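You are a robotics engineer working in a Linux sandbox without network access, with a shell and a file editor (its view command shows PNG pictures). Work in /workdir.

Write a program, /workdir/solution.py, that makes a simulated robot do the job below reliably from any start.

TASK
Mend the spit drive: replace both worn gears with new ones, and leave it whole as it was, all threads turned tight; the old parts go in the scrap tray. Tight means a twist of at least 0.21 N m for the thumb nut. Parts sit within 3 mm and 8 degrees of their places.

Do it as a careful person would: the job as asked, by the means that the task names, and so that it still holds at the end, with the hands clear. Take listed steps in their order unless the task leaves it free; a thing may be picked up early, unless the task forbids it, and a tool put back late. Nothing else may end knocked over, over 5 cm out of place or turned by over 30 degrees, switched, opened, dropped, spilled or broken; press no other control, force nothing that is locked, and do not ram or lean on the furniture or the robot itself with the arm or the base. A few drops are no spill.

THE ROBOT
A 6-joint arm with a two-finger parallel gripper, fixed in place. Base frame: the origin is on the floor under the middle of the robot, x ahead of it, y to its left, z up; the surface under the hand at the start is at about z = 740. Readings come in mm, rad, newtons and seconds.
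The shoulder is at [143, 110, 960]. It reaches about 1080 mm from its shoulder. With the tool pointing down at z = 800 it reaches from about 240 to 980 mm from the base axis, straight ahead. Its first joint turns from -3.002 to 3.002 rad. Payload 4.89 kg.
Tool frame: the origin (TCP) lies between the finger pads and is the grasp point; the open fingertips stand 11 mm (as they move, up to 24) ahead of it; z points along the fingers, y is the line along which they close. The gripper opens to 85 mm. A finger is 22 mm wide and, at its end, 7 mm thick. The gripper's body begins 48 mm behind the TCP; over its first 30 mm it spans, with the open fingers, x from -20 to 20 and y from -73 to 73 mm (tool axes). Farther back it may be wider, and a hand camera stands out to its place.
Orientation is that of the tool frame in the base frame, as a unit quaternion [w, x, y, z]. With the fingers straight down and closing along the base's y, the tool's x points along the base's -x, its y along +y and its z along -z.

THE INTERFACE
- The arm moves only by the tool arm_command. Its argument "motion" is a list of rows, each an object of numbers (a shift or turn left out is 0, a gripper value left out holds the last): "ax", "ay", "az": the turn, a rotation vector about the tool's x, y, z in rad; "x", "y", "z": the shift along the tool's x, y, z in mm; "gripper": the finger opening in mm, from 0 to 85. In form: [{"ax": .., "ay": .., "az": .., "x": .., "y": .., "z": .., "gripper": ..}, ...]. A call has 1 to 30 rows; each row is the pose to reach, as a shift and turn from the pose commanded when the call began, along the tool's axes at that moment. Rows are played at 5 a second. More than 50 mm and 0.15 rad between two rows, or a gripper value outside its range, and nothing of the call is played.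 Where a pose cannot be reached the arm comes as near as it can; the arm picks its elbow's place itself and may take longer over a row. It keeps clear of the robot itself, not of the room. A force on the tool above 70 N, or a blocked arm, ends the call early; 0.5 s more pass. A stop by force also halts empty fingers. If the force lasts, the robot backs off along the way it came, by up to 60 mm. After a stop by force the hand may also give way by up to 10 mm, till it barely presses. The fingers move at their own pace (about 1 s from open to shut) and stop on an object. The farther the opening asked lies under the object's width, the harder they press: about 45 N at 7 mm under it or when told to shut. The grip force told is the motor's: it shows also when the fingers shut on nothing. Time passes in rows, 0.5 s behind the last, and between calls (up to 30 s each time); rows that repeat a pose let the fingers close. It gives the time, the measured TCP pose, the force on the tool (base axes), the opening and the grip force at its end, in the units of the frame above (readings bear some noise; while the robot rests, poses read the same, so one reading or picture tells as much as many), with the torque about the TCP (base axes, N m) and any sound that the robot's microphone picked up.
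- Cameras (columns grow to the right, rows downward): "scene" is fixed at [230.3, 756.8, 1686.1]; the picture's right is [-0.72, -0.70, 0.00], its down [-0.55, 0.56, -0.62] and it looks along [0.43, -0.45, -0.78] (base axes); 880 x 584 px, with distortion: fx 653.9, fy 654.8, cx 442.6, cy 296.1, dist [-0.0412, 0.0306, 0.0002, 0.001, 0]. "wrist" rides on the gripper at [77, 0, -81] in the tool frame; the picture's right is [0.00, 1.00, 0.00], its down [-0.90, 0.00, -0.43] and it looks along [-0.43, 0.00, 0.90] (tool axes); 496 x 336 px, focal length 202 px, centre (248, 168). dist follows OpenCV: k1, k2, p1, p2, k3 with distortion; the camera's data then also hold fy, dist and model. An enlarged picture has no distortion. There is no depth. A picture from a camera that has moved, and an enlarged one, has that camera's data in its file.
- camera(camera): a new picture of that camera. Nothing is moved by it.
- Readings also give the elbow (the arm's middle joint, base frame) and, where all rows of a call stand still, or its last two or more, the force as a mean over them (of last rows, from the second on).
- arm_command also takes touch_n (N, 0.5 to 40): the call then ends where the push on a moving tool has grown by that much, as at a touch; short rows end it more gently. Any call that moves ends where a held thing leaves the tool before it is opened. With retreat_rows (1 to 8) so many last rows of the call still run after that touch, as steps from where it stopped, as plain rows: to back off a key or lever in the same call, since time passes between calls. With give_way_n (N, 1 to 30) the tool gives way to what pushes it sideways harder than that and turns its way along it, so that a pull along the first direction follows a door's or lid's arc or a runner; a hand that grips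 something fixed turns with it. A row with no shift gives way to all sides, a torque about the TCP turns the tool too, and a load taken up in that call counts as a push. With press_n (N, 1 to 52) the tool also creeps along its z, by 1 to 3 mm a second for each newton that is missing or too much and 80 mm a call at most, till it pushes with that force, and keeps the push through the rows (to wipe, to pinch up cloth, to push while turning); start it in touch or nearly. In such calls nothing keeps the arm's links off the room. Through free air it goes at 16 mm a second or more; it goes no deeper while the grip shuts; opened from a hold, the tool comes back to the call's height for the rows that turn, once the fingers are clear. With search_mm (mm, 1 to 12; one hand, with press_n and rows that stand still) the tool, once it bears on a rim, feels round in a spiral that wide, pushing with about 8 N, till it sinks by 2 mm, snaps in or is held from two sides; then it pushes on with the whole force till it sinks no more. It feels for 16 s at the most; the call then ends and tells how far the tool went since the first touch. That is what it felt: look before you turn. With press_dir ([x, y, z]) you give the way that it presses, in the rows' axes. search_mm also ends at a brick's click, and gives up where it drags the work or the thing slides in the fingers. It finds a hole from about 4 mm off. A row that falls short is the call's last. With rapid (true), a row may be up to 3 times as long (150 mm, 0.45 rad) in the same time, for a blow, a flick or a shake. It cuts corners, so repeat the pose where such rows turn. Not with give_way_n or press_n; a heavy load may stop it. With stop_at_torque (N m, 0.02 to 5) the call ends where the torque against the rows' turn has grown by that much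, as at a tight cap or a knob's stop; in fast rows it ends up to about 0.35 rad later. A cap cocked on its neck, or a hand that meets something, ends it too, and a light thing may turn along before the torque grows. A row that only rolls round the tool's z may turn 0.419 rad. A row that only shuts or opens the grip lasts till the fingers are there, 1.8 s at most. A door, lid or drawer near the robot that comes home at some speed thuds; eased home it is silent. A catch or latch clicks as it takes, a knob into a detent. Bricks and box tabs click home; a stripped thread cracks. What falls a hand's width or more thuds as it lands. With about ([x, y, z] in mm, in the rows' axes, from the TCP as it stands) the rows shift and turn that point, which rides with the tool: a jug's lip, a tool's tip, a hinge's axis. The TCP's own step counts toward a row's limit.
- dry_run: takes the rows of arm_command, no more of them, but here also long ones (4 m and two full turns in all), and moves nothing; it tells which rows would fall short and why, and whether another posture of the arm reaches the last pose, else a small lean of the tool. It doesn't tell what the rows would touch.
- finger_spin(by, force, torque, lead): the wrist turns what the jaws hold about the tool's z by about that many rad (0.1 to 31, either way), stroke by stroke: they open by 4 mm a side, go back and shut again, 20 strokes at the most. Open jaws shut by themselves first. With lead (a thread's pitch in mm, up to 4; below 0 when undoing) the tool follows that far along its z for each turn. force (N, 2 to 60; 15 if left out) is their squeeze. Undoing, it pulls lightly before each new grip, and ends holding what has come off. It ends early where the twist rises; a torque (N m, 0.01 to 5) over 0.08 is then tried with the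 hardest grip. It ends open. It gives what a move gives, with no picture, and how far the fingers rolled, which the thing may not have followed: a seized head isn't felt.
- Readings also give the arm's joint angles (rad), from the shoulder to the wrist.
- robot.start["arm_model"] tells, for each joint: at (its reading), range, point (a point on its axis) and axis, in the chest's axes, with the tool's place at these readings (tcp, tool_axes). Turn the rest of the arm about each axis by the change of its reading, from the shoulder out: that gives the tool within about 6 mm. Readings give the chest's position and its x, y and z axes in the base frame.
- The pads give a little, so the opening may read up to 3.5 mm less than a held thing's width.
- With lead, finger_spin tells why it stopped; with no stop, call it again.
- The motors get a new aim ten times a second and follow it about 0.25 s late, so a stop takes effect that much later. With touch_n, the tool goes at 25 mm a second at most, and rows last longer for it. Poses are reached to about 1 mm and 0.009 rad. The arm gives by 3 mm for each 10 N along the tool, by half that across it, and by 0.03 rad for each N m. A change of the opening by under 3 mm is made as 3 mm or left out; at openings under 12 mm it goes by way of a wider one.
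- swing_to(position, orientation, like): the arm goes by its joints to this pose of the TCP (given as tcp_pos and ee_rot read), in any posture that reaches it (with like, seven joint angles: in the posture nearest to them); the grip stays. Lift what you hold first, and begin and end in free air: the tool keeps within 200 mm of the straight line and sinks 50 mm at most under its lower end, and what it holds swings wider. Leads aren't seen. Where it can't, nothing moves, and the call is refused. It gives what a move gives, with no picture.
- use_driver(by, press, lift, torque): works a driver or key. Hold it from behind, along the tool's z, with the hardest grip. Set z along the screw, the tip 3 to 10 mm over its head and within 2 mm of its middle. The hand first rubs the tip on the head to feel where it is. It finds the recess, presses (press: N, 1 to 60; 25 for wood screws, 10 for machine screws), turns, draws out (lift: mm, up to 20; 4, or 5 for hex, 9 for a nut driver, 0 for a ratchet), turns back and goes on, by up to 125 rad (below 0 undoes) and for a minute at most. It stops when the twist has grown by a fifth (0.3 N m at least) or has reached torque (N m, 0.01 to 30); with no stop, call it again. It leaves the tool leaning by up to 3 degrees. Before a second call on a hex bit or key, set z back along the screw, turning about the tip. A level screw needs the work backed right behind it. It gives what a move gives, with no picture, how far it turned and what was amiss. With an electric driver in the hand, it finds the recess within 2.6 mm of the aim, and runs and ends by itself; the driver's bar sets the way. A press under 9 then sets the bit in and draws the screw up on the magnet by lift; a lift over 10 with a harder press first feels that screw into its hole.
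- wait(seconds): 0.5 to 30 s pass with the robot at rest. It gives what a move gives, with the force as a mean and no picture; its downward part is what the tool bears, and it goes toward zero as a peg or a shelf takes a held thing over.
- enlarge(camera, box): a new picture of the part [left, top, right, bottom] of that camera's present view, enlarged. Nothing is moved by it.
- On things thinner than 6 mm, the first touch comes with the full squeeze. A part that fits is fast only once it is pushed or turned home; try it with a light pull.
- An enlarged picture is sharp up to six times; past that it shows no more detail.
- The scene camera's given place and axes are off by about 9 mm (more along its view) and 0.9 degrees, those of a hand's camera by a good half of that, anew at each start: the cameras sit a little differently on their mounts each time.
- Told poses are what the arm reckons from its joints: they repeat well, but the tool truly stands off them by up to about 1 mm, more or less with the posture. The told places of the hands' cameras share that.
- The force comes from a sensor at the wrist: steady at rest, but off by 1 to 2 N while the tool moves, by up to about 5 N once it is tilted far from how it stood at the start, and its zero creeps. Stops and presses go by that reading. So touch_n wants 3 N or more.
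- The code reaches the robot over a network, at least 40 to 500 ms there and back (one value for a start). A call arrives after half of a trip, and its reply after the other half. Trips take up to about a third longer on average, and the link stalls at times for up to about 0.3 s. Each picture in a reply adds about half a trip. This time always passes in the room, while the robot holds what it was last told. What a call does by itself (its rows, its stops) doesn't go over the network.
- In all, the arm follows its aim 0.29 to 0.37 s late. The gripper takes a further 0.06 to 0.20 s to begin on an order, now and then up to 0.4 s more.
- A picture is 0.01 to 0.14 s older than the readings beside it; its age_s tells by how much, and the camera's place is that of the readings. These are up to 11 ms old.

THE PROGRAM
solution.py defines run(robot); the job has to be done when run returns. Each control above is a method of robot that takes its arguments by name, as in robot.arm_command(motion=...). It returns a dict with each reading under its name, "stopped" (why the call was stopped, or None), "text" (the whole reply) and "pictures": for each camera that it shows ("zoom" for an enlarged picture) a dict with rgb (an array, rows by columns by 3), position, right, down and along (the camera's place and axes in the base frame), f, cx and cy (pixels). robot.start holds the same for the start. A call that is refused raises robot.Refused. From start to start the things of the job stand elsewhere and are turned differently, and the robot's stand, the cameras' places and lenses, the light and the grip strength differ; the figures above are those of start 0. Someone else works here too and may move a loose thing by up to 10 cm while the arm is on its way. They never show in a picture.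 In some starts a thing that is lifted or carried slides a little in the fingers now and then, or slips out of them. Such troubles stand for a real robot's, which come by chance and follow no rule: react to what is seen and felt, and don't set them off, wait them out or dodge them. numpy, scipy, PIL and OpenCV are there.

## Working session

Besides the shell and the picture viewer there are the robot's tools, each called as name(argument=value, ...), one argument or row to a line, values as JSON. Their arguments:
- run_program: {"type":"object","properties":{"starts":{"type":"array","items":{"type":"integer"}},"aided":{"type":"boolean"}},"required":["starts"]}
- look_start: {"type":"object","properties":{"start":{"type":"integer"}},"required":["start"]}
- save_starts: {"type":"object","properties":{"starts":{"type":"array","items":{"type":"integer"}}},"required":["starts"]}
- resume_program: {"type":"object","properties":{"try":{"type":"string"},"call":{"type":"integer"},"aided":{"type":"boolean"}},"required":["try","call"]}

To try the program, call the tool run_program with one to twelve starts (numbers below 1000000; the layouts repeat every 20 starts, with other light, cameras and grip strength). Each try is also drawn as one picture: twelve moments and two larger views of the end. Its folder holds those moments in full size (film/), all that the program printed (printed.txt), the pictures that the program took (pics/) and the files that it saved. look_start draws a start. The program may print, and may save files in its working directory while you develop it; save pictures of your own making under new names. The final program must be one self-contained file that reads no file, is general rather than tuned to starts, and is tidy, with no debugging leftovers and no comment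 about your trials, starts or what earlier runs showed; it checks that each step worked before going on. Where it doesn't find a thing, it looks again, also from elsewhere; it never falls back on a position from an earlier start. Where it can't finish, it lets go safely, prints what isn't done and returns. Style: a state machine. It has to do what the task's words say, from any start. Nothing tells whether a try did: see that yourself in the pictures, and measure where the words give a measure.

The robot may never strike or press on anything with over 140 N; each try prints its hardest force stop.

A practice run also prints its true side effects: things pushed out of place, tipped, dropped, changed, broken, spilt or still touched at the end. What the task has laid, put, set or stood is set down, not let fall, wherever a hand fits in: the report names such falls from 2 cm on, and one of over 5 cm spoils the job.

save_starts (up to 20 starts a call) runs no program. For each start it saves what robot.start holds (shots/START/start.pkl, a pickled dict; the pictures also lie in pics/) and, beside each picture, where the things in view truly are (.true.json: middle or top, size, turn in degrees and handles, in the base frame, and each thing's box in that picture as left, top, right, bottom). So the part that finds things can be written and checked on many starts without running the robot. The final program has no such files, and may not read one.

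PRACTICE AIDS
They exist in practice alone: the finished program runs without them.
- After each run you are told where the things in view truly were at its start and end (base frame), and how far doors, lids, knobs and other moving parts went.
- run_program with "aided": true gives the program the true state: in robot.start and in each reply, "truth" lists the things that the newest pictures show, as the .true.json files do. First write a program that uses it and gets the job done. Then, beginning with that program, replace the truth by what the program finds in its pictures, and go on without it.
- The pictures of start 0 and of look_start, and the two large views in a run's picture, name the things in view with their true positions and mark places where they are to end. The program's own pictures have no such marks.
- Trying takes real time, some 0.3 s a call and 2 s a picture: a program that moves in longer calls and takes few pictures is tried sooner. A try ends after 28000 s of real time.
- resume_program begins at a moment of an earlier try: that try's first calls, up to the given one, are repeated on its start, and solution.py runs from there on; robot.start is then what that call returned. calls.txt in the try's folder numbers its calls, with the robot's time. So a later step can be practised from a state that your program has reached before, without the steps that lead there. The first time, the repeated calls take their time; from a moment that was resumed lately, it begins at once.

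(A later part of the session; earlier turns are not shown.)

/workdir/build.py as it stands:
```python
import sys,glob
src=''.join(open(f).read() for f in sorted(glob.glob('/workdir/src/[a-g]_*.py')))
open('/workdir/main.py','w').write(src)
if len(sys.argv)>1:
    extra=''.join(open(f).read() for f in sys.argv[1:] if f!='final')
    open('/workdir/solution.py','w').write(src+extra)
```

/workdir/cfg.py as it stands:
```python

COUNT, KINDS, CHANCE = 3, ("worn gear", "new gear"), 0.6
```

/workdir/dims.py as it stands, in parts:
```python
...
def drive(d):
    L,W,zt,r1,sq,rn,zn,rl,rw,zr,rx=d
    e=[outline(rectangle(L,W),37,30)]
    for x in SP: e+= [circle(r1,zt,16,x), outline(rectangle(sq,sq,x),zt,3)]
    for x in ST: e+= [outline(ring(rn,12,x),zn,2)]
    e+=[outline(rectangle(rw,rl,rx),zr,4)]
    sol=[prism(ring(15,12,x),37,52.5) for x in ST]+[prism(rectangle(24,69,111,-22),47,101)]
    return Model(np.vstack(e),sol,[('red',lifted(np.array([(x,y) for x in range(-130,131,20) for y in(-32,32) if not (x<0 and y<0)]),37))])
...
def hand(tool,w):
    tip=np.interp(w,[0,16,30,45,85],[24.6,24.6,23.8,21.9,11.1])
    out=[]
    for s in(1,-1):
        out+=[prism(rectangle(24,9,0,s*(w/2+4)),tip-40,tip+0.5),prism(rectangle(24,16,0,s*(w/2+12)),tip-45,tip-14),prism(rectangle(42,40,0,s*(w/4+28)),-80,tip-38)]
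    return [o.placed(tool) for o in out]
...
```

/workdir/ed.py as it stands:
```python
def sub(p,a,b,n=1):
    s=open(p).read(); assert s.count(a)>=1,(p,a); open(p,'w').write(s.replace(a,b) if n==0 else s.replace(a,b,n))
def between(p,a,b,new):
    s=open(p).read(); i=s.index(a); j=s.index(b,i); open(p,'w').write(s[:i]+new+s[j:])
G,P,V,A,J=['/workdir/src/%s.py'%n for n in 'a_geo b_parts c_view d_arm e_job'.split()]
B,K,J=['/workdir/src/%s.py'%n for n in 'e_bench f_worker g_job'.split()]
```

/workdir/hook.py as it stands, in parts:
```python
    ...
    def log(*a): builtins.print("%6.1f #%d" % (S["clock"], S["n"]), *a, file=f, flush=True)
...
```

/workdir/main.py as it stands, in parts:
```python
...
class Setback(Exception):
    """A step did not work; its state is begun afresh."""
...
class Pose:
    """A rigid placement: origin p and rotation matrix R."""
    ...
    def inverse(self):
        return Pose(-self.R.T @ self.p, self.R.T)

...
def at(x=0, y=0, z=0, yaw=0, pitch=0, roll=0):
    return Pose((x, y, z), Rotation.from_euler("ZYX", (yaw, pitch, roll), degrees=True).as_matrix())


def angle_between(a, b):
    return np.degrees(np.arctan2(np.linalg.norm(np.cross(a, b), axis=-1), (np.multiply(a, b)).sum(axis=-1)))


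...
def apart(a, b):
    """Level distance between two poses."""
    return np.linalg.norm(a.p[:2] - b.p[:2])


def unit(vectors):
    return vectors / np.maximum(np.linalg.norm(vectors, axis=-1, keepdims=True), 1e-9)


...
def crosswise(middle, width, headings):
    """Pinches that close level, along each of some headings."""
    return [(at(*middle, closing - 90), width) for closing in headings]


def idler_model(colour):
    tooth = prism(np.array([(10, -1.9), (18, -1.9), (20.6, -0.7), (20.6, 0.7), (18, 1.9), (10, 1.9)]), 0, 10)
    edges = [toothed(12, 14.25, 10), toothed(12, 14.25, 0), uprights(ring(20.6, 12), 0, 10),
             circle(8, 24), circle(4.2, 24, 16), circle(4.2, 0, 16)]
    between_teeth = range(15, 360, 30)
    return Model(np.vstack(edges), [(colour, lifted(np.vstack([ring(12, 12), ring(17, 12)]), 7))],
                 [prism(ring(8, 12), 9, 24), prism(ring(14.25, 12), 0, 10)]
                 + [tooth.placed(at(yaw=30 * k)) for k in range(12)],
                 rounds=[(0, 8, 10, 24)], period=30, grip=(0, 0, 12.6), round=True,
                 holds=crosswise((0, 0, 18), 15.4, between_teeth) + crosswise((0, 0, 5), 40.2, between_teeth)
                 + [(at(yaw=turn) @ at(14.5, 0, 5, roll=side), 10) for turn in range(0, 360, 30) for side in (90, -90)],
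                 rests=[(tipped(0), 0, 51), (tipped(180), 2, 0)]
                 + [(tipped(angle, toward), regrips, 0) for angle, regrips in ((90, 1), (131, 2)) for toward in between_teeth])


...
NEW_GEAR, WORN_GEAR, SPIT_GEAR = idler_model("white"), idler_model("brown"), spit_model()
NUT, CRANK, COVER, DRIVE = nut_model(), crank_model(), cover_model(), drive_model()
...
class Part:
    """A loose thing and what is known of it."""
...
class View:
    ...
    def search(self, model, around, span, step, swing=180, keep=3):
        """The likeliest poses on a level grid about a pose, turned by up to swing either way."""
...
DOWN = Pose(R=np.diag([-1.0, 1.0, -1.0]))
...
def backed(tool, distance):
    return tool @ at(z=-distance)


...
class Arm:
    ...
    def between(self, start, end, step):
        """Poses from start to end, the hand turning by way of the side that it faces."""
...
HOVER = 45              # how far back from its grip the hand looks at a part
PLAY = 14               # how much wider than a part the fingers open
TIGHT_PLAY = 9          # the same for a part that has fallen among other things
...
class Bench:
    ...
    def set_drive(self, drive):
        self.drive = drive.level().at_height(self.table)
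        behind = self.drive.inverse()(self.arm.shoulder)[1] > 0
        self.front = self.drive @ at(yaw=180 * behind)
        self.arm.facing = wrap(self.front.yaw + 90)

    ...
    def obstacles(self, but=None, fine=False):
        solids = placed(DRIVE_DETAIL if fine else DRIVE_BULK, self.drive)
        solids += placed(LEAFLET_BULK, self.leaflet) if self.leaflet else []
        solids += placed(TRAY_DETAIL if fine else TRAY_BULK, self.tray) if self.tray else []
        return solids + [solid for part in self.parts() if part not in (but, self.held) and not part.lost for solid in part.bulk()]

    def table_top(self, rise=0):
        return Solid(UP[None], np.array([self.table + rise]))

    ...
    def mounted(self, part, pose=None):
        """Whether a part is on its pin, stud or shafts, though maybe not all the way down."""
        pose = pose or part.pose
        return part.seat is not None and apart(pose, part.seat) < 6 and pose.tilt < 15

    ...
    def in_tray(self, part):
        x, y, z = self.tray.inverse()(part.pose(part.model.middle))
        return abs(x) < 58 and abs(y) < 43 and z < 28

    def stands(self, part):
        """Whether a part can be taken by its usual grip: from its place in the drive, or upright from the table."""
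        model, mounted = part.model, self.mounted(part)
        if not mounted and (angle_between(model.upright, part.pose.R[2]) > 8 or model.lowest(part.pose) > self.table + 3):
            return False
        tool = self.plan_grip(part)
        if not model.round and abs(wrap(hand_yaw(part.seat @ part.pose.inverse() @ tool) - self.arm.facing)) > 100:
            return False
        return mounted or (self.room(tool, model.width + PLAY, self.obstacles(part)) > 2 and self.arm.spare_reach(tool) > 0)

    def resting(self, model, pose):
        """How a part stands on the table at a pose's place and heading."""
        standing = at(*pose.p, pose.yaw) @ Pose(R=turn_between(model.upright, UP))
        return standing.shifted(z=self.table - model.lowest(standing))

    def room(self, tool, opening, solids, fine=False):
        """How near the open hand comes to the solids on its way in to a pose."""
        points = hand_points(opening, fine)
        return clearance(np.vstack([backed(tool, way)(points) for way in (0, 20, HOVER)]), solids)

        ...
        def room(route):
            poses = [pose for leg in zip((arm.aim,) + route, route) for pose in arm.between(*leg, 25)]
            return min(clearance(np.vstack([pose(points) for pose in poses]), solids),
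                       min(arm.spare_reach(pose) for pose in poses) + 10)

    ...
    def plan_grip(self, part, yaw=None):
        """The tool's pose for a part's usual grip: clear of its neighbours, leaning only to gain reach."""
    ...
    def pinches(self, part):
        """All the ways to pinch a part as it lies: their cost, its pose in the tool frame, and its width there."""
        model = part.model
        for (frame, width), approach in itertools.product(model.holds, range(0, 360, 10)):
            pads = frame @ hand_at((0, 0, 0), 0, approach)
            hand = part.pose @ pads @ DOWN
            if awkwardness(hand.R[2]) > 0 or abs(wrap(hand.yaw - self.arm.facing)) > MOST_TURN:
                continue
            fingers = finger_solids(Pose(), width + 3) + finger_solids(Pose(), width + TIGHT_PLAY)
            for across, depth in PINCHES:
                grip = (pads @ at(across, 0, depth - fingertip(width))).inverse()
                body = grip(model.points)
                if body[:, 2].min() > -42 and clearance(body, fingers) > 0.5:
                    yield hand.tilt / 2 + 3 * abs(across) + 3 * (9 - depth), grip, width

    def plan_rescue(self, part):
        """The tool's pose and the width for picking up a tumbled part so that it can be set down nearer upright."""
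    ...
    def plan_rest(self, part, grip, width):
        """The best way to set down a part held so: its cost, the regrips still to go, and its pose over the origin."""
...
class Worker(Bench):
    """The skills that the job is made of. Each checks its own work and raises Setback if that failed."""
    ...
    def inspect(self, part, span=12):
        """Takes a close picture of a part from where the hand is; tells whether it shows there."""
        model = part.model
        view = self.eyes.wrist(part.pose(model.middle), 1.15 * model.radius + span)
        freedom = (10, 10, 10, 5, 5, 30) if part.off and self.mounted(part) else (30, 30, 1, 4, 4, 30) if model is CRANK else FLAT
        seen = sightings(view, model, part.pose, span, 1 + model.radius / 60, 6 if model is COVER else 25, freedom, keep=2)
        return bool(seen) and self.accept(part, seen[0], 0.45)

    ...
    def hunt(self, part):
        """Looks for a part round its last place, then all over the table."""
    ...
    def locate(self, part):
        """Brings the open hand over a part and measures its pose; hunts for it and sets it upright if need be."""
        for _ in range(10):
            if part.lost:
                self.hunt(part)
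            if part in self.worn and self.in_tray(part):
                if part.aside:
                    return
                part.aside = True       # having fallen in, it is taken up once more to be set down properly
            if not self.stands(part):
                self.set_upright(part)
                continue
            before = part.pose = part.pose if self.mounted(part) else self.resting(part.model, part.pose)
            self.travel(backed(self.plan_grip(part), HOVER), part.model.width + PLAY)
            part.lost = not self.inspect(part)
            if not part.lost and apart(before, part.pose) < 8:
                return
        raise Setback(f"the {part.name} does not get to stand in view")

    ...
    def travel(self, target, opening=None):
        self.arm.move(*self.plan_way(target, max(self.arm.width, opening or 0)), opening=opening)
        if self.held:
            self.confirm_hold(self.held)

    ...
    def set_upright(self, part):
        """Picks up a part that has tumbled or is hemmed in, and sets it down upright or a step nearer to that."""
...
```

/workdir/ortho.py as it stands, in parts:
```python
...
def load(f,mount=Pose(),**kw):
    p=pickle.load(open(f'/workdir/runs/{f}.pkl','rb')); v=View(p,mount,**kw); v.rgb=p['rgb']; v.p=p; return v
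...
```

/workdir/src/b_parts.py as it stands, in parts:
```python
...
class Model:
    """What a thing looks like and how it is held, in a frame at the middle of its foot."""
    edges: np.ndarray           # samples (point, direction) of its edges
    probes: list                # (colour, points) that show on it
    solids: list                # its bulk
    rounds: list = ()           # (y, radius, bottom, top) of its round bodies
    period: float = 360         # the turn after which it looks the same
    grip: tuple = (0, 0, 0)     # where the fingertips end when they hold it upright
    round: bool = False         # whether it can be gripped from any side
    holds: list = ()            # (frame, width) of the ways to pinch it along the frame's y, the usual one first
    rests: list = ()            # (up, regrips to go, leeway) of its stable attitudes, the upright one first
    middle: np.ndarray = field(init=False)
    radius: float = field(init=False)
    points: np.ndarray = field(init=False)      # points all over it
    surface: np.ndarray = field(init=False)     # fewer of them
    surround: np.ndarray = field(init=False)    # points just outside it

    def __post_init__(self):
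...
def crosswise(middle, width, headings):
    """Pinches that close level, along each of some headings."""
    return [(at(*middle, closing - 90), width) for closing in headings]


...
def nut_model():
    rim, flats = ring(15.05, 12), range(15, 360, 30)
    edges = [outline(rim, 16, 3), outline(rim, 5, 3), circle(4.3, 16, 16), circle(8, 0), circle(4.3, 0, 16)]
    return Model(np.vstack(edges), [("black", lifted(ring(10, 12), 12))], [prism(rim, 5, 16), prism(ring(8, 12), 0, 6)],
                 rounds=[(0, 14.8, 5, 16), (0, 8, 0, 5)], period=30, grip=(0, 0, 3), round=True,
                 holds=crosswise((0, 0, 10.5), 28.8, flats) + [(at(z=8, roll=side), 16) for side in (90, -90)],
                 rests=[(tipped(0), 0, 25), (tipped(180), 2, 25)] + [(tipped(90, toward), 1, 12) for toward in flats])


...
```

```bash
cd /workdir; cat > e2.py <<'EOF'
from ed import *
sub(P,'''    between_teeth = range(15, 360, 30)
''','''    between_teeth = range(15, 360, 30)
    by_faces = [(at(yaw=turn) @ at(14.5, 0, 5, roll=side), 10) for turn in range(0, 360, 30) for side in (90, -90)]
    by_two_teeth = [(at(yaw=turn + first) @ at(out, 0, 5, roll=side), width) for turn in range(0, 360, 30)
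                    for first, out, width in ((0, 10, 36), (15, 14.2, 30)) for side in (0, 180)]
''')
sub(P,'''crosswise((0, 0, 5), 40.2, between_teeth)
                 + [(at(yaw=turn) @ at(14.5, 0, 5, roll=side), 10) for turn in range(0, 360, 30) for side in (90, -90)],''','''crosswise((0, 0, 5), 40.2, between_teeth) + by_faces + by_two_teeth,''')
sub(B,"angle_between(model.upright, part.pose.R[2]) > 8 or","angle_between(model.upright, part.pose.R[2]) > (4 if model.round else 8) or")
between(K,'''        for _ in range(10):
            if part.lost:''','''        raise Setback(f"the {part.name} does not get to stand''','''        misses = 0
        for _ in range(10):
            if part.lost:
                self.hunt(part)
            if part in self.worn and self.in_tray(part):
                if part.aside:
                    return
                part.aside = True       # having fallen in, it is taken up once more to be set down properly
            if not self.stands(part) or misses > 2 and not self.mounted(part):
                self.set_upright(part)
                misses = 0
                continue
            before = part.pose = part.pose if self.mounted(part) else self.resting(part.model, part.pose)
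            self.travel(backed(self.plan_grip(part), HOVER), part.model.width + PLAY)
            part.lost = not self.inspect(part)
            if not part.lost and apart(before, part.pose) < 8:
                return
            misses += part.lost
''')
EOF
python3 e2.py; python3 build.py; cat > t24.py <<'EOF'
# rescue planning on poses reconstructed from logs (no pictures needed)
from main import *
import pickle,glob,re,sys,time,multiprocessing as mp
np.set_printoptions(precision=1,suppress=True,linewidth=200)
MODEL={'crank':CRANK,'new gear':NEW_GEAR,'worn gear':WORN_GEAR,'thumb nut':NUT,'cover':COVER}
vec=lambda s:np.array([float(x) for x in s.split()])
P_=lambda x:Pose(x['p'],x['R'])
class R:
    def __init__(s,k): s.start=pickle.load(open('shots/%d/start.pkl'%(k%20),'rb'))
    def dry_run(s,motion): return {'text':'every row is in reach'}
def bare(d,n):
    f=[p for p in sorted(glob.glob(d+'/state_*.pkl')) if int(p[-7:-4])<=n][-1]; st=pickle.load(open(f,'rb'))['job']
    b=Worker(R(int(d.split('start')[1]))); b.table=st['table']; b.set_drive(P_(st['drive']))
    b.leaflet=P_(st['leaflet']) if st['leaflet'] else None; b.tray=P_(st['tray'])
    part=lambda x:Part(x['name'],MODEL[x['name']],P_(x['pose']),P_(x['seat']) if x['seat'] else None,off=x['off'],done=x['done'])
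    b.cover,b.crank=part(st['cover']),part(st['crank']); b.nuts,b.worn,b.new=([part(x) for x in st[n]] for n in('nuts','worn','new'))
    return b
def cases(runs):
    seen=set()
    for d in sorted(sum((glob.glob('runs/%s_start*'%r) for r in runs),[])):
        for l in open(d+'/log.txt'):
            m=re.search(r'#(\d+) EXAMINE (\w+ gear) -> at \[.*?\] True \[(.*?)\] y(\S+) t(\S+) \| true \[(.*?)\] y(\S+) t\S+ tilt (\d+)',l)
            if not m: continue
            p,tr,t=vec(m[3]),vec(m[6]),np.radians(float(m[5])); key=(d,tuple((tr[:2]/12).round()))
            if key in seen or int(m[8])<10 or abs(tr[1])>80 or abs(tr[0])>200 or abs(float(m[5])-int(m[8]))>5: continue
            seen.add(key); z=np.r_[unit(tr[:2]-p[:2])*np.sin(t),np.cos(t)]
            h=at(yaw=float(m[4])).R; x=unit(np.cross(h[:,1],z)); x*=np.sign(x@h[:,0])
            yield d,int(m[1]),m[2],Pose(p,np.column_stack([x,np.cross(z,x),z])),tr
def one(c):
    d,n,name,pose,tr=c; b=bare(d,n); part=next(p for p in (b.worn if name=='worn gear' else b.new) if not p.done); part.pose=b.drive@pose
    solids=b.obstacles(part,fine=True)+[b.table_top(-1.3)]; out=[]; t=time.time()
    for i in range(2):
        try: tool,w=b.plan_rescue(part)
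        except Setback: out.append('none'); break
        b.pinched.append(tool); r=b.plan_rest(part,tool.inverse()@part.pose,w)
        out.append('w%.0f room %.1f lean %.0f rest %.0f/%d'%(w,b.room(tool,w+TIGHT_PLAY,solids,True),(tool@DOWN).tilt,r[0],r[1]))
    return '%s %.0f %s %s %.0fs'%(d[-2:],pose.tilt,tr[:2],' | '.join(out),(time.time()-t)/2)
if __name__=='__main__':
    with mp.Pool(2) as P:
        for r in P.imap(one,list(cases(sys.argv[1:]))): print(r)
EOF
export OMP_NUM_THREADS=1 OPENBLAS_NUM_THREADS=1; time python3 t24.py 023 024
```

```text
40 118 [ 93.  -16.6] w30 room 2.5 lean 52 rest 69/0 | w10 room 4.7 lean 32 rest 96/0 12s
41 67 [ 92.8 -22.4] w30 room 1.5 lean 11 rest 30/0 | w36 room 3.6 lean 14 rest 74/0 14s
42 90 [-66.8 -20.8] w10 room 4.0 lean 4 rest 96/0 | w10 room 4.0 lean 4 rest 96/0 7s
42 124 [-64.8 -23.8] w36 room 1.9 lean 6 rest 121/1 | w36 room 2.6 lean 26 rest 121/1 13s
43 33 [-61.1 -19.1] w15 room 3.3 lean 24 rest 5/0 | w15 room 2.7 lean 23 rest 5/0 17s
45 131 [ 9.9 62.8] w40 room 6.2 lean 1 rest 120/1 | w40 room 3.1 lean 23 rest 120/1 6s
46 131 [177.9 -65.8] w40 room 9.1 lean 2 rest 120/1 | w40 room 5.6 lean 11 rest 115/1 5s
48 121 [ 89.1 -21.6] w10 room 2.8 lean 34 rest 96/0 | w10 room 1.6 lean 35 rest 96/0 12s
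49 104 [ 97.1 -16.6] w36 room 3.0 lean 59 rest 42/0 | w36 room 1.9 lean 42 rest 52/0 7s
50 117 [ 91.8 -16.1] w36 room 3.6 lean 60 rest 64/0 | w36 room 3.1 lean 41 rest 74/0 6s
51 135 [ 81.3 -18.8] w36 room 3.2 lean 29 rest 131/1 | w36 room 1.7 lean 10 rest 121/1 23s
54 132 [163.3 -71.3] w40 room 7.3 lean 12 rest 115/1 | w36 room 5.0 lean 24 rest 112/1 7s
55 107 [143.4 -16.7] w10 room 2.5 lean 19 rest 96/0 | w30 room 3.3 lean 42 rest 74/0 13s
66 45 [ 27.9 -15.1] w15 room 5.2 lean 35 rest 5/0 | w15 room 2.4 lean 25 rest 52/0 16s
68 36 [26.7 -4.3] w30 room 3.5 lean 36 rest 0/0 | w15 room 4.2 lean 27 rest 5/0 9s
69 99 [145.1 -17. ] w36 room 3.6 lean 25 rest 74/0 | w10 room 3.1 lean 26 rest 96/0 12s
70 102 [ 94.7 -15.9] w10 room 5.9 lean 12 rest 96/0 | w36 room 3.0 lean 17 rest 79/0 11s
70 168 [ 29.7 -13. ] w36 room 2.1 lean 11 rest 210/2 | w36 room -1.0 lean 36 rest 131/1 18s
71 92 [136.3  -6. ] w30 room -0.1 lean 7 rest 79/0 | w30 room -0.4 lean 56 rest 37/0 13s
71 50 [32.3  2.9] w15 room 4.6 lean 41 rest 5/0 | w15 room 4.5 lean 22 rest 15/0 6s
71 36 [ 27.3 -18.1] w15 room 5.0 lean 27 rest 5/0 | w15 room 2.5 lean 26 rest 5/0 14s
72 44 [ 23.3 -14.2] w15 room 1.8 lean 14 rest 15/0 | w15 room 1.1 lean 20 rest 15/0 12s
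74 90 [-17.6  21.3] w40 room 4.4 lean 42 rest 42/0 | w30 room 5.0 lean 52 rest 37/0 4s
74 131 [ 14.3 -21.7] w30 room 2.0 lean 32 rest 106/0 | w30 room 0.6 lean 31 rest 101/0 16s
75 90 [83.8 -5.9] w30 room 7.5 lean 22 rest 52/0 | w30 room 7.4 lean 61 rest 32/0 5s
75 90 [83.8 -8.9] w36 room 5.5 lean 27 rest 52/0 | w30 room 4.2 lean 50 rest 42/0 5s
75 132 [-137.2   13.9] w10 room 1.6 lean 45 rest 96/0 | w10 room 1.3 lean 43 rest 96/0 15s
77 91 [ 33.2 -18.7] w30 room 3.6 lean 20 rest 79/0 | w10 room 3.8 lean 5 rest 96/0 6s
77 128 [30.2 15.3] w10 room 2.0 lean 38 rest 96/0 | w10 room 2.0 lean 38 rest 96/0 15s
real	5m33.821s
user	9m10.592s
sys	0m1.469s
```

```bash
cd /workdir; cat > e2.py <<'EOF'
from ed import *
sub(P,"# (frame, width) of the ways to pinch it along the frame's y, the usual one first","# (frame, width, cost) of the ways to pinch it along the frame's y, the usual one first")
sub(P,"return [(at(*middle, closing - 90), width) for closing in headings]","return [(at(*middle, closing - 90), width, 0) for closing in headings]")
sub(P,"roll=side), 10) for turn","roll=side), 10, 0) for turn")
sub(P,"roll=side), width) for turn","roll=side), width, 45) for turn")
sub(P,"[(at(z=8, roll=side), 16) for","[(at(z=8, roll=side), 16, 0) for")
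sub(B,"for (frame, width), approach in","for (frame, width, cost), approach in")
sub(B,"yield hand.tilt / 2","yield cost + hand.tilt / 2")
EOF
python3 e2.py; python3 build.py; printf '\nCOUNT, KINDS, CHANCE = 3, ("crank", "cover", "thumb nut"), 0.45\n' > cfg.py; python3 build.py hook.py cfg.py exp5.py; OMP_NUM_THREADS=1 python3 -c "
from t24 import *
c=[c for c in cases(['024']) if c[0].endswith('74')][-1]; print(one(c))"
```

```text
74 131 [ 14.3 -21.7] w30 room 2.0 lean 32 rest 106/0 | w10 room -0.2 lean 46 rest 96/0 19s
```

run_program(
  starts=[80,81,82,83,84,85,86,87,93,96],
  aided=true,
)

```text
start 80: the program ran to its end; ended at 1024 s after 425 calls; force stops 0; side effects: none; picture: runs/025_start80/film.png
truly, at the start (base frame, mm): spit gear middle [735.0, 405.0, 770.0], turned -90.0 degrees; spit gear middle [735.0, 321.0, 770.0], turned -90.0 degrees; spit gear middle [735.0, 237.0, 770.0], turned -90.0 degrees; idler gear middle [731.0, 739.0, 752.0], turned 133.0 degrees; idler gear middle [639.0, 560.0, 752.0], turned 139.0 degrees; crank gear middle [734.0, 195.0, 773.0], turned -75.0 degrees; drive cover middle [735.0, 300.0, 787.0], turned -90.0 degrees; thumb nut middle [735.0, 454.0, 785.0], turned -90.0 degrees; thumb nut middle [735.0, 146.0, 785.0], turned -90.0 degrees; hand crank middle [711.0, 189.0, 814.0], turned -75.0 degrees; scrap tray top [700.0, -5.0, 744.0], turned -90.0 degrees; scrap tray middle [700.0, -5.0, 755.0], turned -90.0 degrees
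truly, at the end (base frame, mm): spit gear middle [735.0, 405.0, 770.0], turned -90.0 degrees; spit gear middle [735.0, 321.0, 770.0], turned -90.0 degrees; spit gear middle [735.0, 237.0, 770.0], turned -89.0 degrees; crank gear middle [734.0, 194.0, 773.0], turned -79.0 degrees; drive cover middle [735.0, 299.0, 787.0], turned -90.0 degrees; thumb nut middle [735.0, 454.0, 785.0], turned -173.0 degrees; thumb nut middle [735.0, 146.0, 785.0], turned -142.0 degrees; hand crank middle [711.0, 187.0, 814.0], turned -73.0 degrees; worn gear middle [701.0, 23.0, 756.0], turned -67.0 degrees; worn gear middle [698.0, -33.0, 756.0], turned -68.0 degrees; scrap tray top [700.0, -5.0, 744.0], turned -90.0 degrees; leaflet middle [908.0, 183.0, 873.0], turned -92.0 degrees; scrap tray middle [700.0, -5.0, 755.0], turned -90.0 degrees
72 Setback while trying to pull the crank: injected slip of the crank
659 Setback while trying to tighten the thumb nuts: injected slip of the thumb nut
850 Setback while trying to push the crank home: injected slip of the crank
1024 The spit drive is mended.

start 81: the program ran to its end; ended at 657 s after 344 calls; force stops 0; side effects: none; picture: runs/025_start81/film.png
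truly, at the start (base frame, mm): spit gear middle [735.0, 355.0, 770.0], turned -90.0 degrees; spit gear middle [735.0, 271.0, 770.0], turned -90.0 degrees; spit gear middle [735.0, 187.0, 770.0], turned -90.0 degrees; idler gear middle [578.0, 437.0, 752.0], turned 6.0 degrees; idler gear middle [876.0, 427.0, 752.0], turned -129.0 degrees; crank gear middle [734.0, 145.0, 773.0], turned -75.0 degrees; drive cover middle [735.0, 250.0, 787.0], turned -90.0 degrees; thumb nut middle [735.0, 404.0, 785.0], turned -90.0 degrees; thumb nut middle [735.0, 96.0, 785.0], turned -90.0 degrees; hand crank middle [711.0, 139.0, 814.0], turned -75.0 degrees; scrap tray top [700.0, -55.0, 744.0], turned -90.0 degrees; scrap tray middle [700.0, -55.0, 755.0], turned -90.0 degrees; leaflet middle [926.0, 131.0, 873.0], turned -97.0 degrees
truly, at the end (base frame, mm): spit gear middle [735.0, 355.0, 770.0], turned -90.0 degrees; spit gear middle [735.0, 271.0, 770.0], turned -90.0 degrees; spit gear middle [735.0, 187.0, 770.0], turned -90.0 degrees; idler gear middle [578.0, 437.0, 752.0], turned 6.0 degrees; idler gear middle [876.0, 427.0, 752.0], turned -129.0 degrees; crank gear middle [735.0, 145.0, 773.0], turned -78.0 degrees; drive cover middle [652.0, 244.0, 753.0], turned -90.0 degrees; thumb nut middle [675.0, 608.0, 748.0], turned -66.0 degrees; thumb nut middle [585.0, -130.0, 748.0], turned -111.0 degrees; hand crank middle [537.0, -45.0, 762.0], turned -102.0 degrees; worn gear middle [735.0, 313.0, 760.0], turned -75.0 degrees; worn gear middle [735.0, 229.0, 760.0], turned -75.0 degrees; scrap tray top [700.0, -55.0, 744.0], turned -90.0 degrees; scrap tray middle [700.0, -55.0, 755.0], turned -90.0 degrees; leaflet middle [926.0, 131.0, 873.0], turned -97.0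 degrees
76 Setback while trying to pull the crank: injected slip of the crank
104 Setback while trying to pull the crank: the crank is not in the fingers
372 Setback while trying to undo the thumb nuts: injected slip of the thumb nut
410 Setback while trying to lift the cover: injected slip of the cover
445 Setback while trying to lift the cover: the cover is nowhere to be seen
480 Setback while trying to lift the cover: the cover is nowhere to be seen
514 Setback while trying to lift the cover: the cover is nowhere to be seen
549 Setback while trying to lift the cover: the cover is nowhere to be seen
583 Setback while trying to lift the cover: the cover is nowhere to be seen
618 Setback while trying to lift the cover: the cover is nowhere to be seen
653 Setback while trying to lift the cover: the cover is nowhere to be seen
657 Not done: could not lift the cover. Not in its final place: crank, cover, thumb nut, thumb nut, worn gear, worn gear, new gear, new gear.

start 82: the program ran to its end; ended at 976 s after 390 calls; force stops 0; side effects: none; picture: runs/025_start82/film.png
truly, at the start (base frame, mm): spit gear middle [685.0, 405.0, 770.0], turned -90.0 degrees; spit gear middle [685.0, 321.0, 770.0], turned -90.0 degrees; spit gear middle [685.0, 237.0, 770.0], turned -90.0 degrees; idler gear middle [776.0, 354.0, 752.0], turned 48.0 degrees; idler gear middle [597.0, 601.0, 752.0], turned -34.0 degrees; crank gear middle [684.0, 195.0, 773.0], turned -75.0 degrees; drive cover middle [685.0, 300.0, 787.0], turned -90.0 degrees; thumb nut middle [685.0, 454.0, 785.0], turned -90.0 degrees; thumb nut middle [685.0, 146.0, 785.0], turned -90.0 degrees; hand crank middle [661.0, 189.0, 814.0], turned -75.0 degrees; scrap tray top [635.0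, 65.0, 744.0], turned 140.0 degrees
truly, at the end (base frame, mm): spit gear middle [685.0, 405.0, 770.0], turned -90.0 degrees; spit gear middle [685.0, 321.0, 770.0], turned -90.0 degrees; spit gear middle [685.0, 237.0, 770.0], turned -90.0 degrees; crank gear middle [684.0, 195.0, 773.0], turned -78.0 degrees; drive cover middle [685.0, 300.0, 787.0], turned -90.0 degrees; thumb nut middle [685.0, 454.0, 785.0], turned -156.0 degrees; thumb nut middle [685.0, 146.0, 785.0], turned -106.0 degrees; hand crank middle [661.0, 189.0, 814.0], turned -75.0 degrees; worn gear middle [615.0, 83.0, 756.0], turned -67.0 degrees; worn gear middle [655.0, 46.0, 756.0], turned -68.0 degrees; scrap tray top [635.0, 65.0, 744.0], turned 140.0 degrees; scrap tray middle [635.0, 65.0, 755.0], turned 140.0 degrees
79 Setback while trying to pull the crank: injected slip of the crank
438 Setback while trying to lift the cover: injected slip of the cover
663 Setback while trying to tighten the thumb nuts: injected slip of the thumb nut
976 The spit drive is mended.

start 83: the program ran to its end; ended at 909 s after 405 calls; force stops 0; side effects: none; picture: runs/025_start83/film.png
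truly, at the start (base frame, mm): spit gear middle [635.0, 605.0, 770.0], turned -90.0 degrees; spit gear middle [635.0, 521.0, 770.0], turned -90.0 degrees; spit gear middle [635.0, 437.0, 770.0], turned -90.0 degrees; idler gear middle [656.0, 742.0, 752.0], turned -132.0 degrees; idler gear middle [464.0, 554.0, 752.0], turned -135.0 degrees; crank gear middle [634.0, 395.0, 773.0], turned -75.0 degrees; drive cover middle [635.0, 500.0, 787.0], turned -90.0 degrees; thumb nut middle [635.0, 654.0, 785.0], turned -90.0 degrees; thumb nut middle [635.0, 346.0, 785.0], turned -90.0 degrees; hand crank middle [611.0, 389.0, 814.0], turned -75.0 degrees; scrap tray top [584.0, 269.0, 744.0], turned -20.0 degrees; scrap tray middle [584.0, 269.0, 755.0], turned -20.0 degrees
truly, at the end (base frame, mm): spit gear middle [635.0, 605.0, 770.0], turned -90.0 degrees; spit gear middle [635.0, 521.0, 770.0], turned -90.0 degrees; spit gear middle [635.0, 437.0, 770.0], turned -90.0 degrees; idler gear middle [656.0, 742.0, 752.0], turned -132.0 degrees; idler gear middle [464.0, 554.0, 752.0], turned -135.0 degrees; crank gear middle [635.0, 395.0, 773.0], turned -78.0 degrees; drive cover middle [565.0, 460.0, 782.0], turned -81.0 degrees; thumb nut middle [545.0, 660.0, 748.0], turned -111.0 degrees; thumb nut middle [402.0, 720.0, 748.0], turned -22.0 degrees; hand crank middle [536.0, 166.0, 762.0], turned -100.0 degrees; worn gear middle [635.0, 563.0, 760.0], turned -75.0 degrees; worn gear middle [635.0, 479.0, 760.0], turned -75.0 degrees; scrap tray top [584.0, 269.0, 744.0], turned -20.0 degrees; scrap tray middle [584.0, 269.0, 755.0], turned -20.0 degrees
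88 Setback while trying to pull the crank: injected slip of the crank
296 Setback while trying to undo the thumb nuts: injected slip of the thumb nut
550 Setback while trying to lift the cover: injected slip of the cover
606 Setback while trying to lift the cover: the cover is nowhere to be seen
667 Setback while trying to lift the cover: the cover is nowhere to be seen
714 Setback while trying to lift the cover: the cover is nowhere to be seen
757 Setback while trying to lift the cover: the cover is nowhere to be seen
810 Setback while trying to lift the cover: the cover is nowhere to be seen
861 Setback while trying to lift the cover: the cover is nowhere to be seen
903 Setback while trying to lift the cover: the cover is nowhere to be seen
908 Not done: could not lift the cover. Not in its final place: crank, cover, thumb nut, thumb nut, worn gear, worn gear, new gear, new gear.

start 84: the program ran to its end; ended at 964 s after 387 calls; force stops 0; side effects: none; picture: runs/025_start84/film.png
truly, at the start (base frame, mm): spit gear middle [635.0, 605.0, 770.0], turned -90.0 degrees; spit gear middle [635.0, 521.0, 770.0], turned -90.0 degrees; spit gear middle [635.0, 437.0, 770.0], turned -90.0 degrees; idler gear middle [714.0, 647.0, 752.0], turned -125.0 degrees; idler gear middle [467.0, 602.0, 752.0], turned -171.0 degrees; crank gear middle [634.0, 395.0, 773.0], turned -75.0 degrees; drive cover middle [635.0, 500.0, 787.0], turned -90.0 degrees; thumb nut middle [635.0, 654.0, 785.0], turned -90.0 degrees; thumb nut middle [635.0, 346.0, 785.0], turned -90.0 degrees; hand crank middle [611.0, 389.0, 814.0], turned -75.0 degrees; scrap tray top [600.0, 195.0, 744.0], turned -90.0 degrees
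truly, at the end (base frame, mm): spit gear middle [635.0, 605.0, 770.0], turned -90.0 degrees; spit gear middle [635.0, 521.0, 771.0], turned -90.0 degrees; spit gear middle [635.0, 437.0, 770.0], turned -90.0 degrees; crank gear middle [635.0, 395.0, 773.0], turned -78.0 degrees; drive cover middle [636.0, 500.0, 787.0], turned -90.0 degrees; thumb nut middle [635.0, 654.0, 785.0], turned 7.0 degrees; thumb nut middle [635.0, 346.0, 785.0], turned -168.0 degrees; hand crank middle [612.0, 389.0, 814.0], turned -75.0 degrees; worn gear middle [603.0, 222.0, 756.0], turned -67.0 degrees; worn gear middle [600.0, 168.0, 756.0], turned -68.0 degrees; scrap tray top [600.0, 195.0, 744.0], turned -90.0 degrees; scrap tray middle [600.0, 195.0, 755.0], turned -90.0 degrees
290 Setback while trying to undo the thumb nuts: injected slip of the thumb nut
332 Setback while trying to lift the cover: the held part slipped out
727 Setback while trying to tighten the thumb nuts: injected slip of the thumb nut
964 The spit drive is mended.

start 85: the program ran to its end; ended at 806 s after 345 calls; force stops 0; side effects: none; picture: runs/025_start85/film.png
truly, at the start (base frame, mm): spit gear middle [685.0, 355.0, 770.0], turned -90.0 degrees; spit gear middle [685.0, 271.0, 770.0], turned -90.0 degrees; spit gear middle [685.0, 187.0, 770.0], turned -90.0 degrees; idler gear middle [740.0, 449.0, 752.0], turned 102.0 degrees; idler gear middle [762.0, 298.0, 752.0], turned -170.0 degrees; crank gear middle [684.0, 145.0, 773.0], turned -75.0 degrees; drive cover middle [685.0, 250.0, 787.0], turned -90.0 degrees; thumb nut middle [685.0, 404.0, 785.0], turned -90.0 degrees; thumb nut middle [685.0, 96.0, 785.0], turned -90.0 degrees; hand crank middle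 [661.0, 139.0, 814.0], turned -75.0 degrees; scrap tray top [650.0, -55.0, 744.0], turned -90.0 degrees; scrap tray middle [650.0, -55.0, 755.0], turned -90.0 degrees
truly, at the end (base frame, mm): spit gear middle [685.0, 355.0, 770.0], turned -90.0 degrees; spit gear middle [685.0, 271.0, 770.0], turned -90.0 degrees; spit gear middle [685.0, 187.0, 770.0], turned -89.0 degrees; crank gear middle [684.0, 145.0, 773.0], turned -79.0 degrees; drive cover middle [685.0, 250.0, 787.0], turned -90.0 degrees; thumb nut middle [685.0, 404.0, 785.0], turned 121.0 degrees; thumb nut middle [685.0, 96.0, 785.0], turned -59.0 degrees; hand crank middle [660.0, 140.0, 813.0], turned -79.0 degrees; worn gear middle [650.0, -28.0, 756.0], turned -67.0 degrees; worn gear middle [651.0, -82.0, 756.0], turned -68.0 degrees; scrap tray top [650.0, -55.0, 744.0], turned -90.0 degrees; scrap tray middle [650.0, -55.0, 755.0], turned -90.0 degrees
162 Setback while trying to undo the thumb nuts: injected slip of the thumb nut
311 Setback while trying to undo the thumb nuts: injected slip of the thumb nut
519 Setback while trying to put the cover back: injected slip of the cover
806 The spit drive is mended.

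start 86: the program ran to its end; ended at 1064 s after 399 calls; force stops 0; side effects: none; picture: runs/025_start86/film.png
truly, at the start (base frame, mm): spit gear middle [877.0, -162.0, 770.0], turned -135.0 degrees; spit gear middle [818.0, -222.0, 770.0], turned -135.0 degrees; spit gear middle [758.0, -281.0, 770.0], turned -135.0 degrees; idler gear middle [804.0, -51.0, 752.0], turned 32.0 degrees; idler gear middle [913.0, 40.0, 752.0], turned -109.0 degrees; crank gear middle [728.0, -310.0, 773.0], turned -120.0 degrees; drive cover middle [803.0, -237.0, 787.0], turned -135.0 degrees; thumb nut middle [912.0, -128.0, 785.0], turned -135.0 degrees; thumb nut middle [694.0, -345.0, 785.0], turned -135.0 degrees; hand crank middle [707.0, -299.0, 814.0], turned -120.0 degrees; scrap tray top [562.0, -428.0, 744.0], turned -135.0 degrees
truly, at the end (base frame, mm): spit gear middle [877.0, -162.0, 770.0], turned -135.0 degrees; spit gear middle [818.0, -222.0, 770.0], turned -135.0 degrees; spit gear middle [758.0, -281.0, 770.0], turned -135.0 degrees; drive cover middle [803.0, -236.0, 787.0], turned -135.0 degrees; thumb nut middle [912.0, -128.0, 785.0], turned 174.0 degrees; thumb nut middle [694.0, -345.0, 785.0], turned 169.0 degrees; hand crank middle [708.0, -298.0, 814.0], turned -122.0 degrees; worn gear middle [582.0, -409.0, 756.0], turned -119.0 degrees; worn gear middle [541.0, -446.0, 756.0], turned -112.0 degrees; scrap tray top [562.0, -428.0, 744.0], turned -135.0 degrees; scrap tray middle [562.0, -428.0, 755.0], turned -135.0 degrees; leaflet middle [1015.0, -283.0, 873.0], turned -128.0 degrees
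112 Setback while trying to pull the crank: injected slip of the crank
549 Setback while trying to lift the cover: injected slip of the cover
658 Setback while trying to put the worn gears in the tray: the held part slipped out
757 Setback while trying to put the cover back: injected slip of the cover
1064 The spit drive is mended.

start 87: the program ran to its end; ended at 935 s after 411 calls; force stops 0; side effects: none; picture: runs/025_start87/film.png
truly, at the start (base frame, mm): spit gear middle [685.0, 505.0, 770.0], turned -90.0 degrees; spit gear middle [685.0, 421.0, 770.0], turned -90.0 degrees; spit gear middle [685.0, 337.0, 770.0], turned -90.0 degrees; idler gear middle [550.0, 610.0, 752.0], turned 26.0 degrees; idler gear middle [727.0, 669.0, 752.0], turned -80.0 degrees; crank gear middle [684.0, 295.0, 773.0], turned -75.0 degrees; drive cover middle [685.0, 400.0, 787.0], turned -90.0 degrees; thumb nut middle [685.0, 554.0, 785.0], turned -90.0 degrees; thumb nut middle [685.0, 246.0, 785.0], turned -90.0 degrees; hand crank middle [661.0, 289.0, 814.0], turned -75.0 degrees; scrap tray top [650.0, 95.0, 744.0], turned -90.0 degrees; scrap tray middle [650.0, 95.0, 755.0], turned -90.0 degrees
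truly, at the end (base frame, mm): spit gear middle [685.0, 505.0, 770.0], turned -90.0 degrees; spit gear middle [685.0, 421.0, 770.0], turned -90.0 degrees; spit gear middle [685.0, 337.0, 770.0], turned -90.0 degrees; crank gear middle [684.0, 295.0, 773.0], turned -78.0 degrees; drive cover middle [685.0, 400.0, 787.0], turned -90.0 degrees; thumb nut middle [685.0, 554.0, 785.0], turned -145.0 degrees; thumb nut middle [685.0, 246.0, 785.0], turned 13.0 degrees; hand crank middle [661.0, 288.0, 813.0], turned -75.0 degrees; worn gear middle [651.0, 122.0, 756.0], turned -67.0 degrees; worn gear middle [651.0, 66.0, 756.0], turned -68.0 degrees; scrap tray top [650.0, 94.0, 744.0], turned -90.0 degrees; scrap tray middle [650.0, 94.0, 755.0], turned -90.0 degrees
440 Setback while trying to tighten the thumb nuts: injected slip of the thumb nut
778 Setback while trying to push the crank home: injected slip of the crank
935 The spit drive is mended.

start 93: the program ran to its end; ended at 786 s after 331 calls; force stops 0; side effects: none; picture: runs/025_start93/film.png
truly, at the start (base frame, mm): spit gear middle [635.0, 505.0, 770.0], turned -90.0 degrees; spit gear middle [635.0, 421.0, 770.0], turned -90.0 degrees; spit gear middle [635.0, 337.0, 770.0], turned -90.0 degrees; idler gear middle [619.0, 811.0, 752.0], turned -146.0 degrees; idler gear middle [574.0, 676.0, 752.0], turned -142.0 degrees; crank gear middle [634.0, 295.0, 773.0], turned -75.0 degrees; drive cover middle [635.0, 400.0, 787.0], turned -90.0 degrees; thumb nut middle [635.0, 554.0, 785.0], turned -90.0 degrees; thumb nut middle [635.0, 246.0, 785.0], turned -90.0 degrees; hand crank middle [611.0, 289.0, 814.0], turned -75.0 degrees; scrap tray top [600.0, 95.0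, 744.0], turned -90.0 degrees; scrap tray middle [600.0, 95.0, 755.0], turned -90.0 degrees
truly, at the end (base frame, mm): spit gear middle [635.0, 505.0, 770.0], turned -90.0 degrees; spit gear middle [635.0, 421.0, 770.0], turned -90.0 degrees; spit gear middle [635.0, 337.0, 770.0], turned -90.0 degrees; crank gear middle [634.0, 295.0, 773.0], turned -78.0 degrees; drive cover middle [635.0, 400.0, 787.0], turned -90.0 degrees; thumb nut middle [635.0, 554.0, 785.0], turned -148.0 degrees; thumb nut middle [635.0, 246.0, 785.0], turned -51.0 degrees; hand crank middle [611.0, 289.0, 814.0], turned -77.0 degrees; worn gear middle [601.0, 122.0, 756.0], turned -68.0 degrees; worn gear middle [601.0, 68.0, 756.0], turned -68.0 degrees; scrap tray top [600.0, 95.0, 744.0], turned -90.0 degrees; scrap tray middle [600.0, 95.0, 755.0], turned -90.0 degrees
172 Setback while trying to undo the thumb nuts: injected slip of the thumb nut
462 Setback while trying to put the cover back: injected slip of the cover
497 Setback while trying to tighten the thumb nuts: injected slip of the thumb nut
786 The spit drive is mended.

start 96: the program ran to its end; ended at 866 s after 354 calls; force stops 0; side effects: none; picture: runs/025_start96/film.png
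truly, at the start (base frame, mm): spit gear middle [635.0, 355.0, 770.0], turned -90.0 degrees; spit gear middle [635.0, 271.0, 770.0], turned -90.0 degrees; spit gear middle [635.0, 187.0, 770.0], turned -90.0 degrees; idler gear middle [483.0, 352.0, 752.0], turned 5.0 degrees; idler gear middle [642.0, 561.0, 752.0], turned 82.0 degrees; crank gear middle [634.0, 145.0, 773.0], turned -75.0 degrees; drive cover middle [635.0, 250.0, 787.0], turned -90.0 degrees; thumb nut middle [635.0, 404.0, 785.0], turned -90.0 degrees; thumb nut middle [635.0, 96.0, 785.0], turned -90.0 degrees; hand crank middle [611.0, 139.0, 814.0], turned -75.0 degrees; scrap tray top [600.0, -55.0, 744.0], turned -90.0 degrees; scrap tray middle [600.0, -55.0, 755.0], turned -90.0 degrees; leaflet middle [829.0, 293.0, 873.0], turned -91.0 degrees
truly, at the end (base frame, mm): spit gear middle [635.0, 355.0, 770.0], turned -90.0 degrees; spit gear middle [635.0, 271.0, 770.0], turned -90.0 degrees; spit gear middle [635.0, 187.0, 770.0], turned -90.0 degrees; crank gear middle [634.0, 145.0, 773.0], turned -77.0 degrees; drive cover middle [635.0, 250.0, 787.0], turned -90.0 degrees; thumb nut middle [635.0, 404.0, 785.0], turned -142.0 degrees; thumb nut middle [635.0, 96.0, 785.0], turned -59.0 degrees; hand crank middle [611.0, 139.0, 813.0], turned -75.0 degrees; worn gear middle [599.0, -28.0, 756.0], turned -68.0 degrees; worn gear middle [600.0, -82.0, 756.0], turned -68.0 degrees; scrap tray top [600.0, -55.0, 744.0], turned -90.0 degrees; leaflet middle [829.0, 293.0, 873.0], turned -91.0 degrees; scrap tray middle [600.0, -55.0, 755.0], turned -90.0 degrees
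177 Setback while trying to undo the thumb nuts: injected slip of the thumb nut
294 Setback while trying to undo the thumb nuts: injected slip of the thumb nut
613 Setback while trying to tighten the thumb nuts: injected slip of the thumb nut
866 The spit drive is mended.
```

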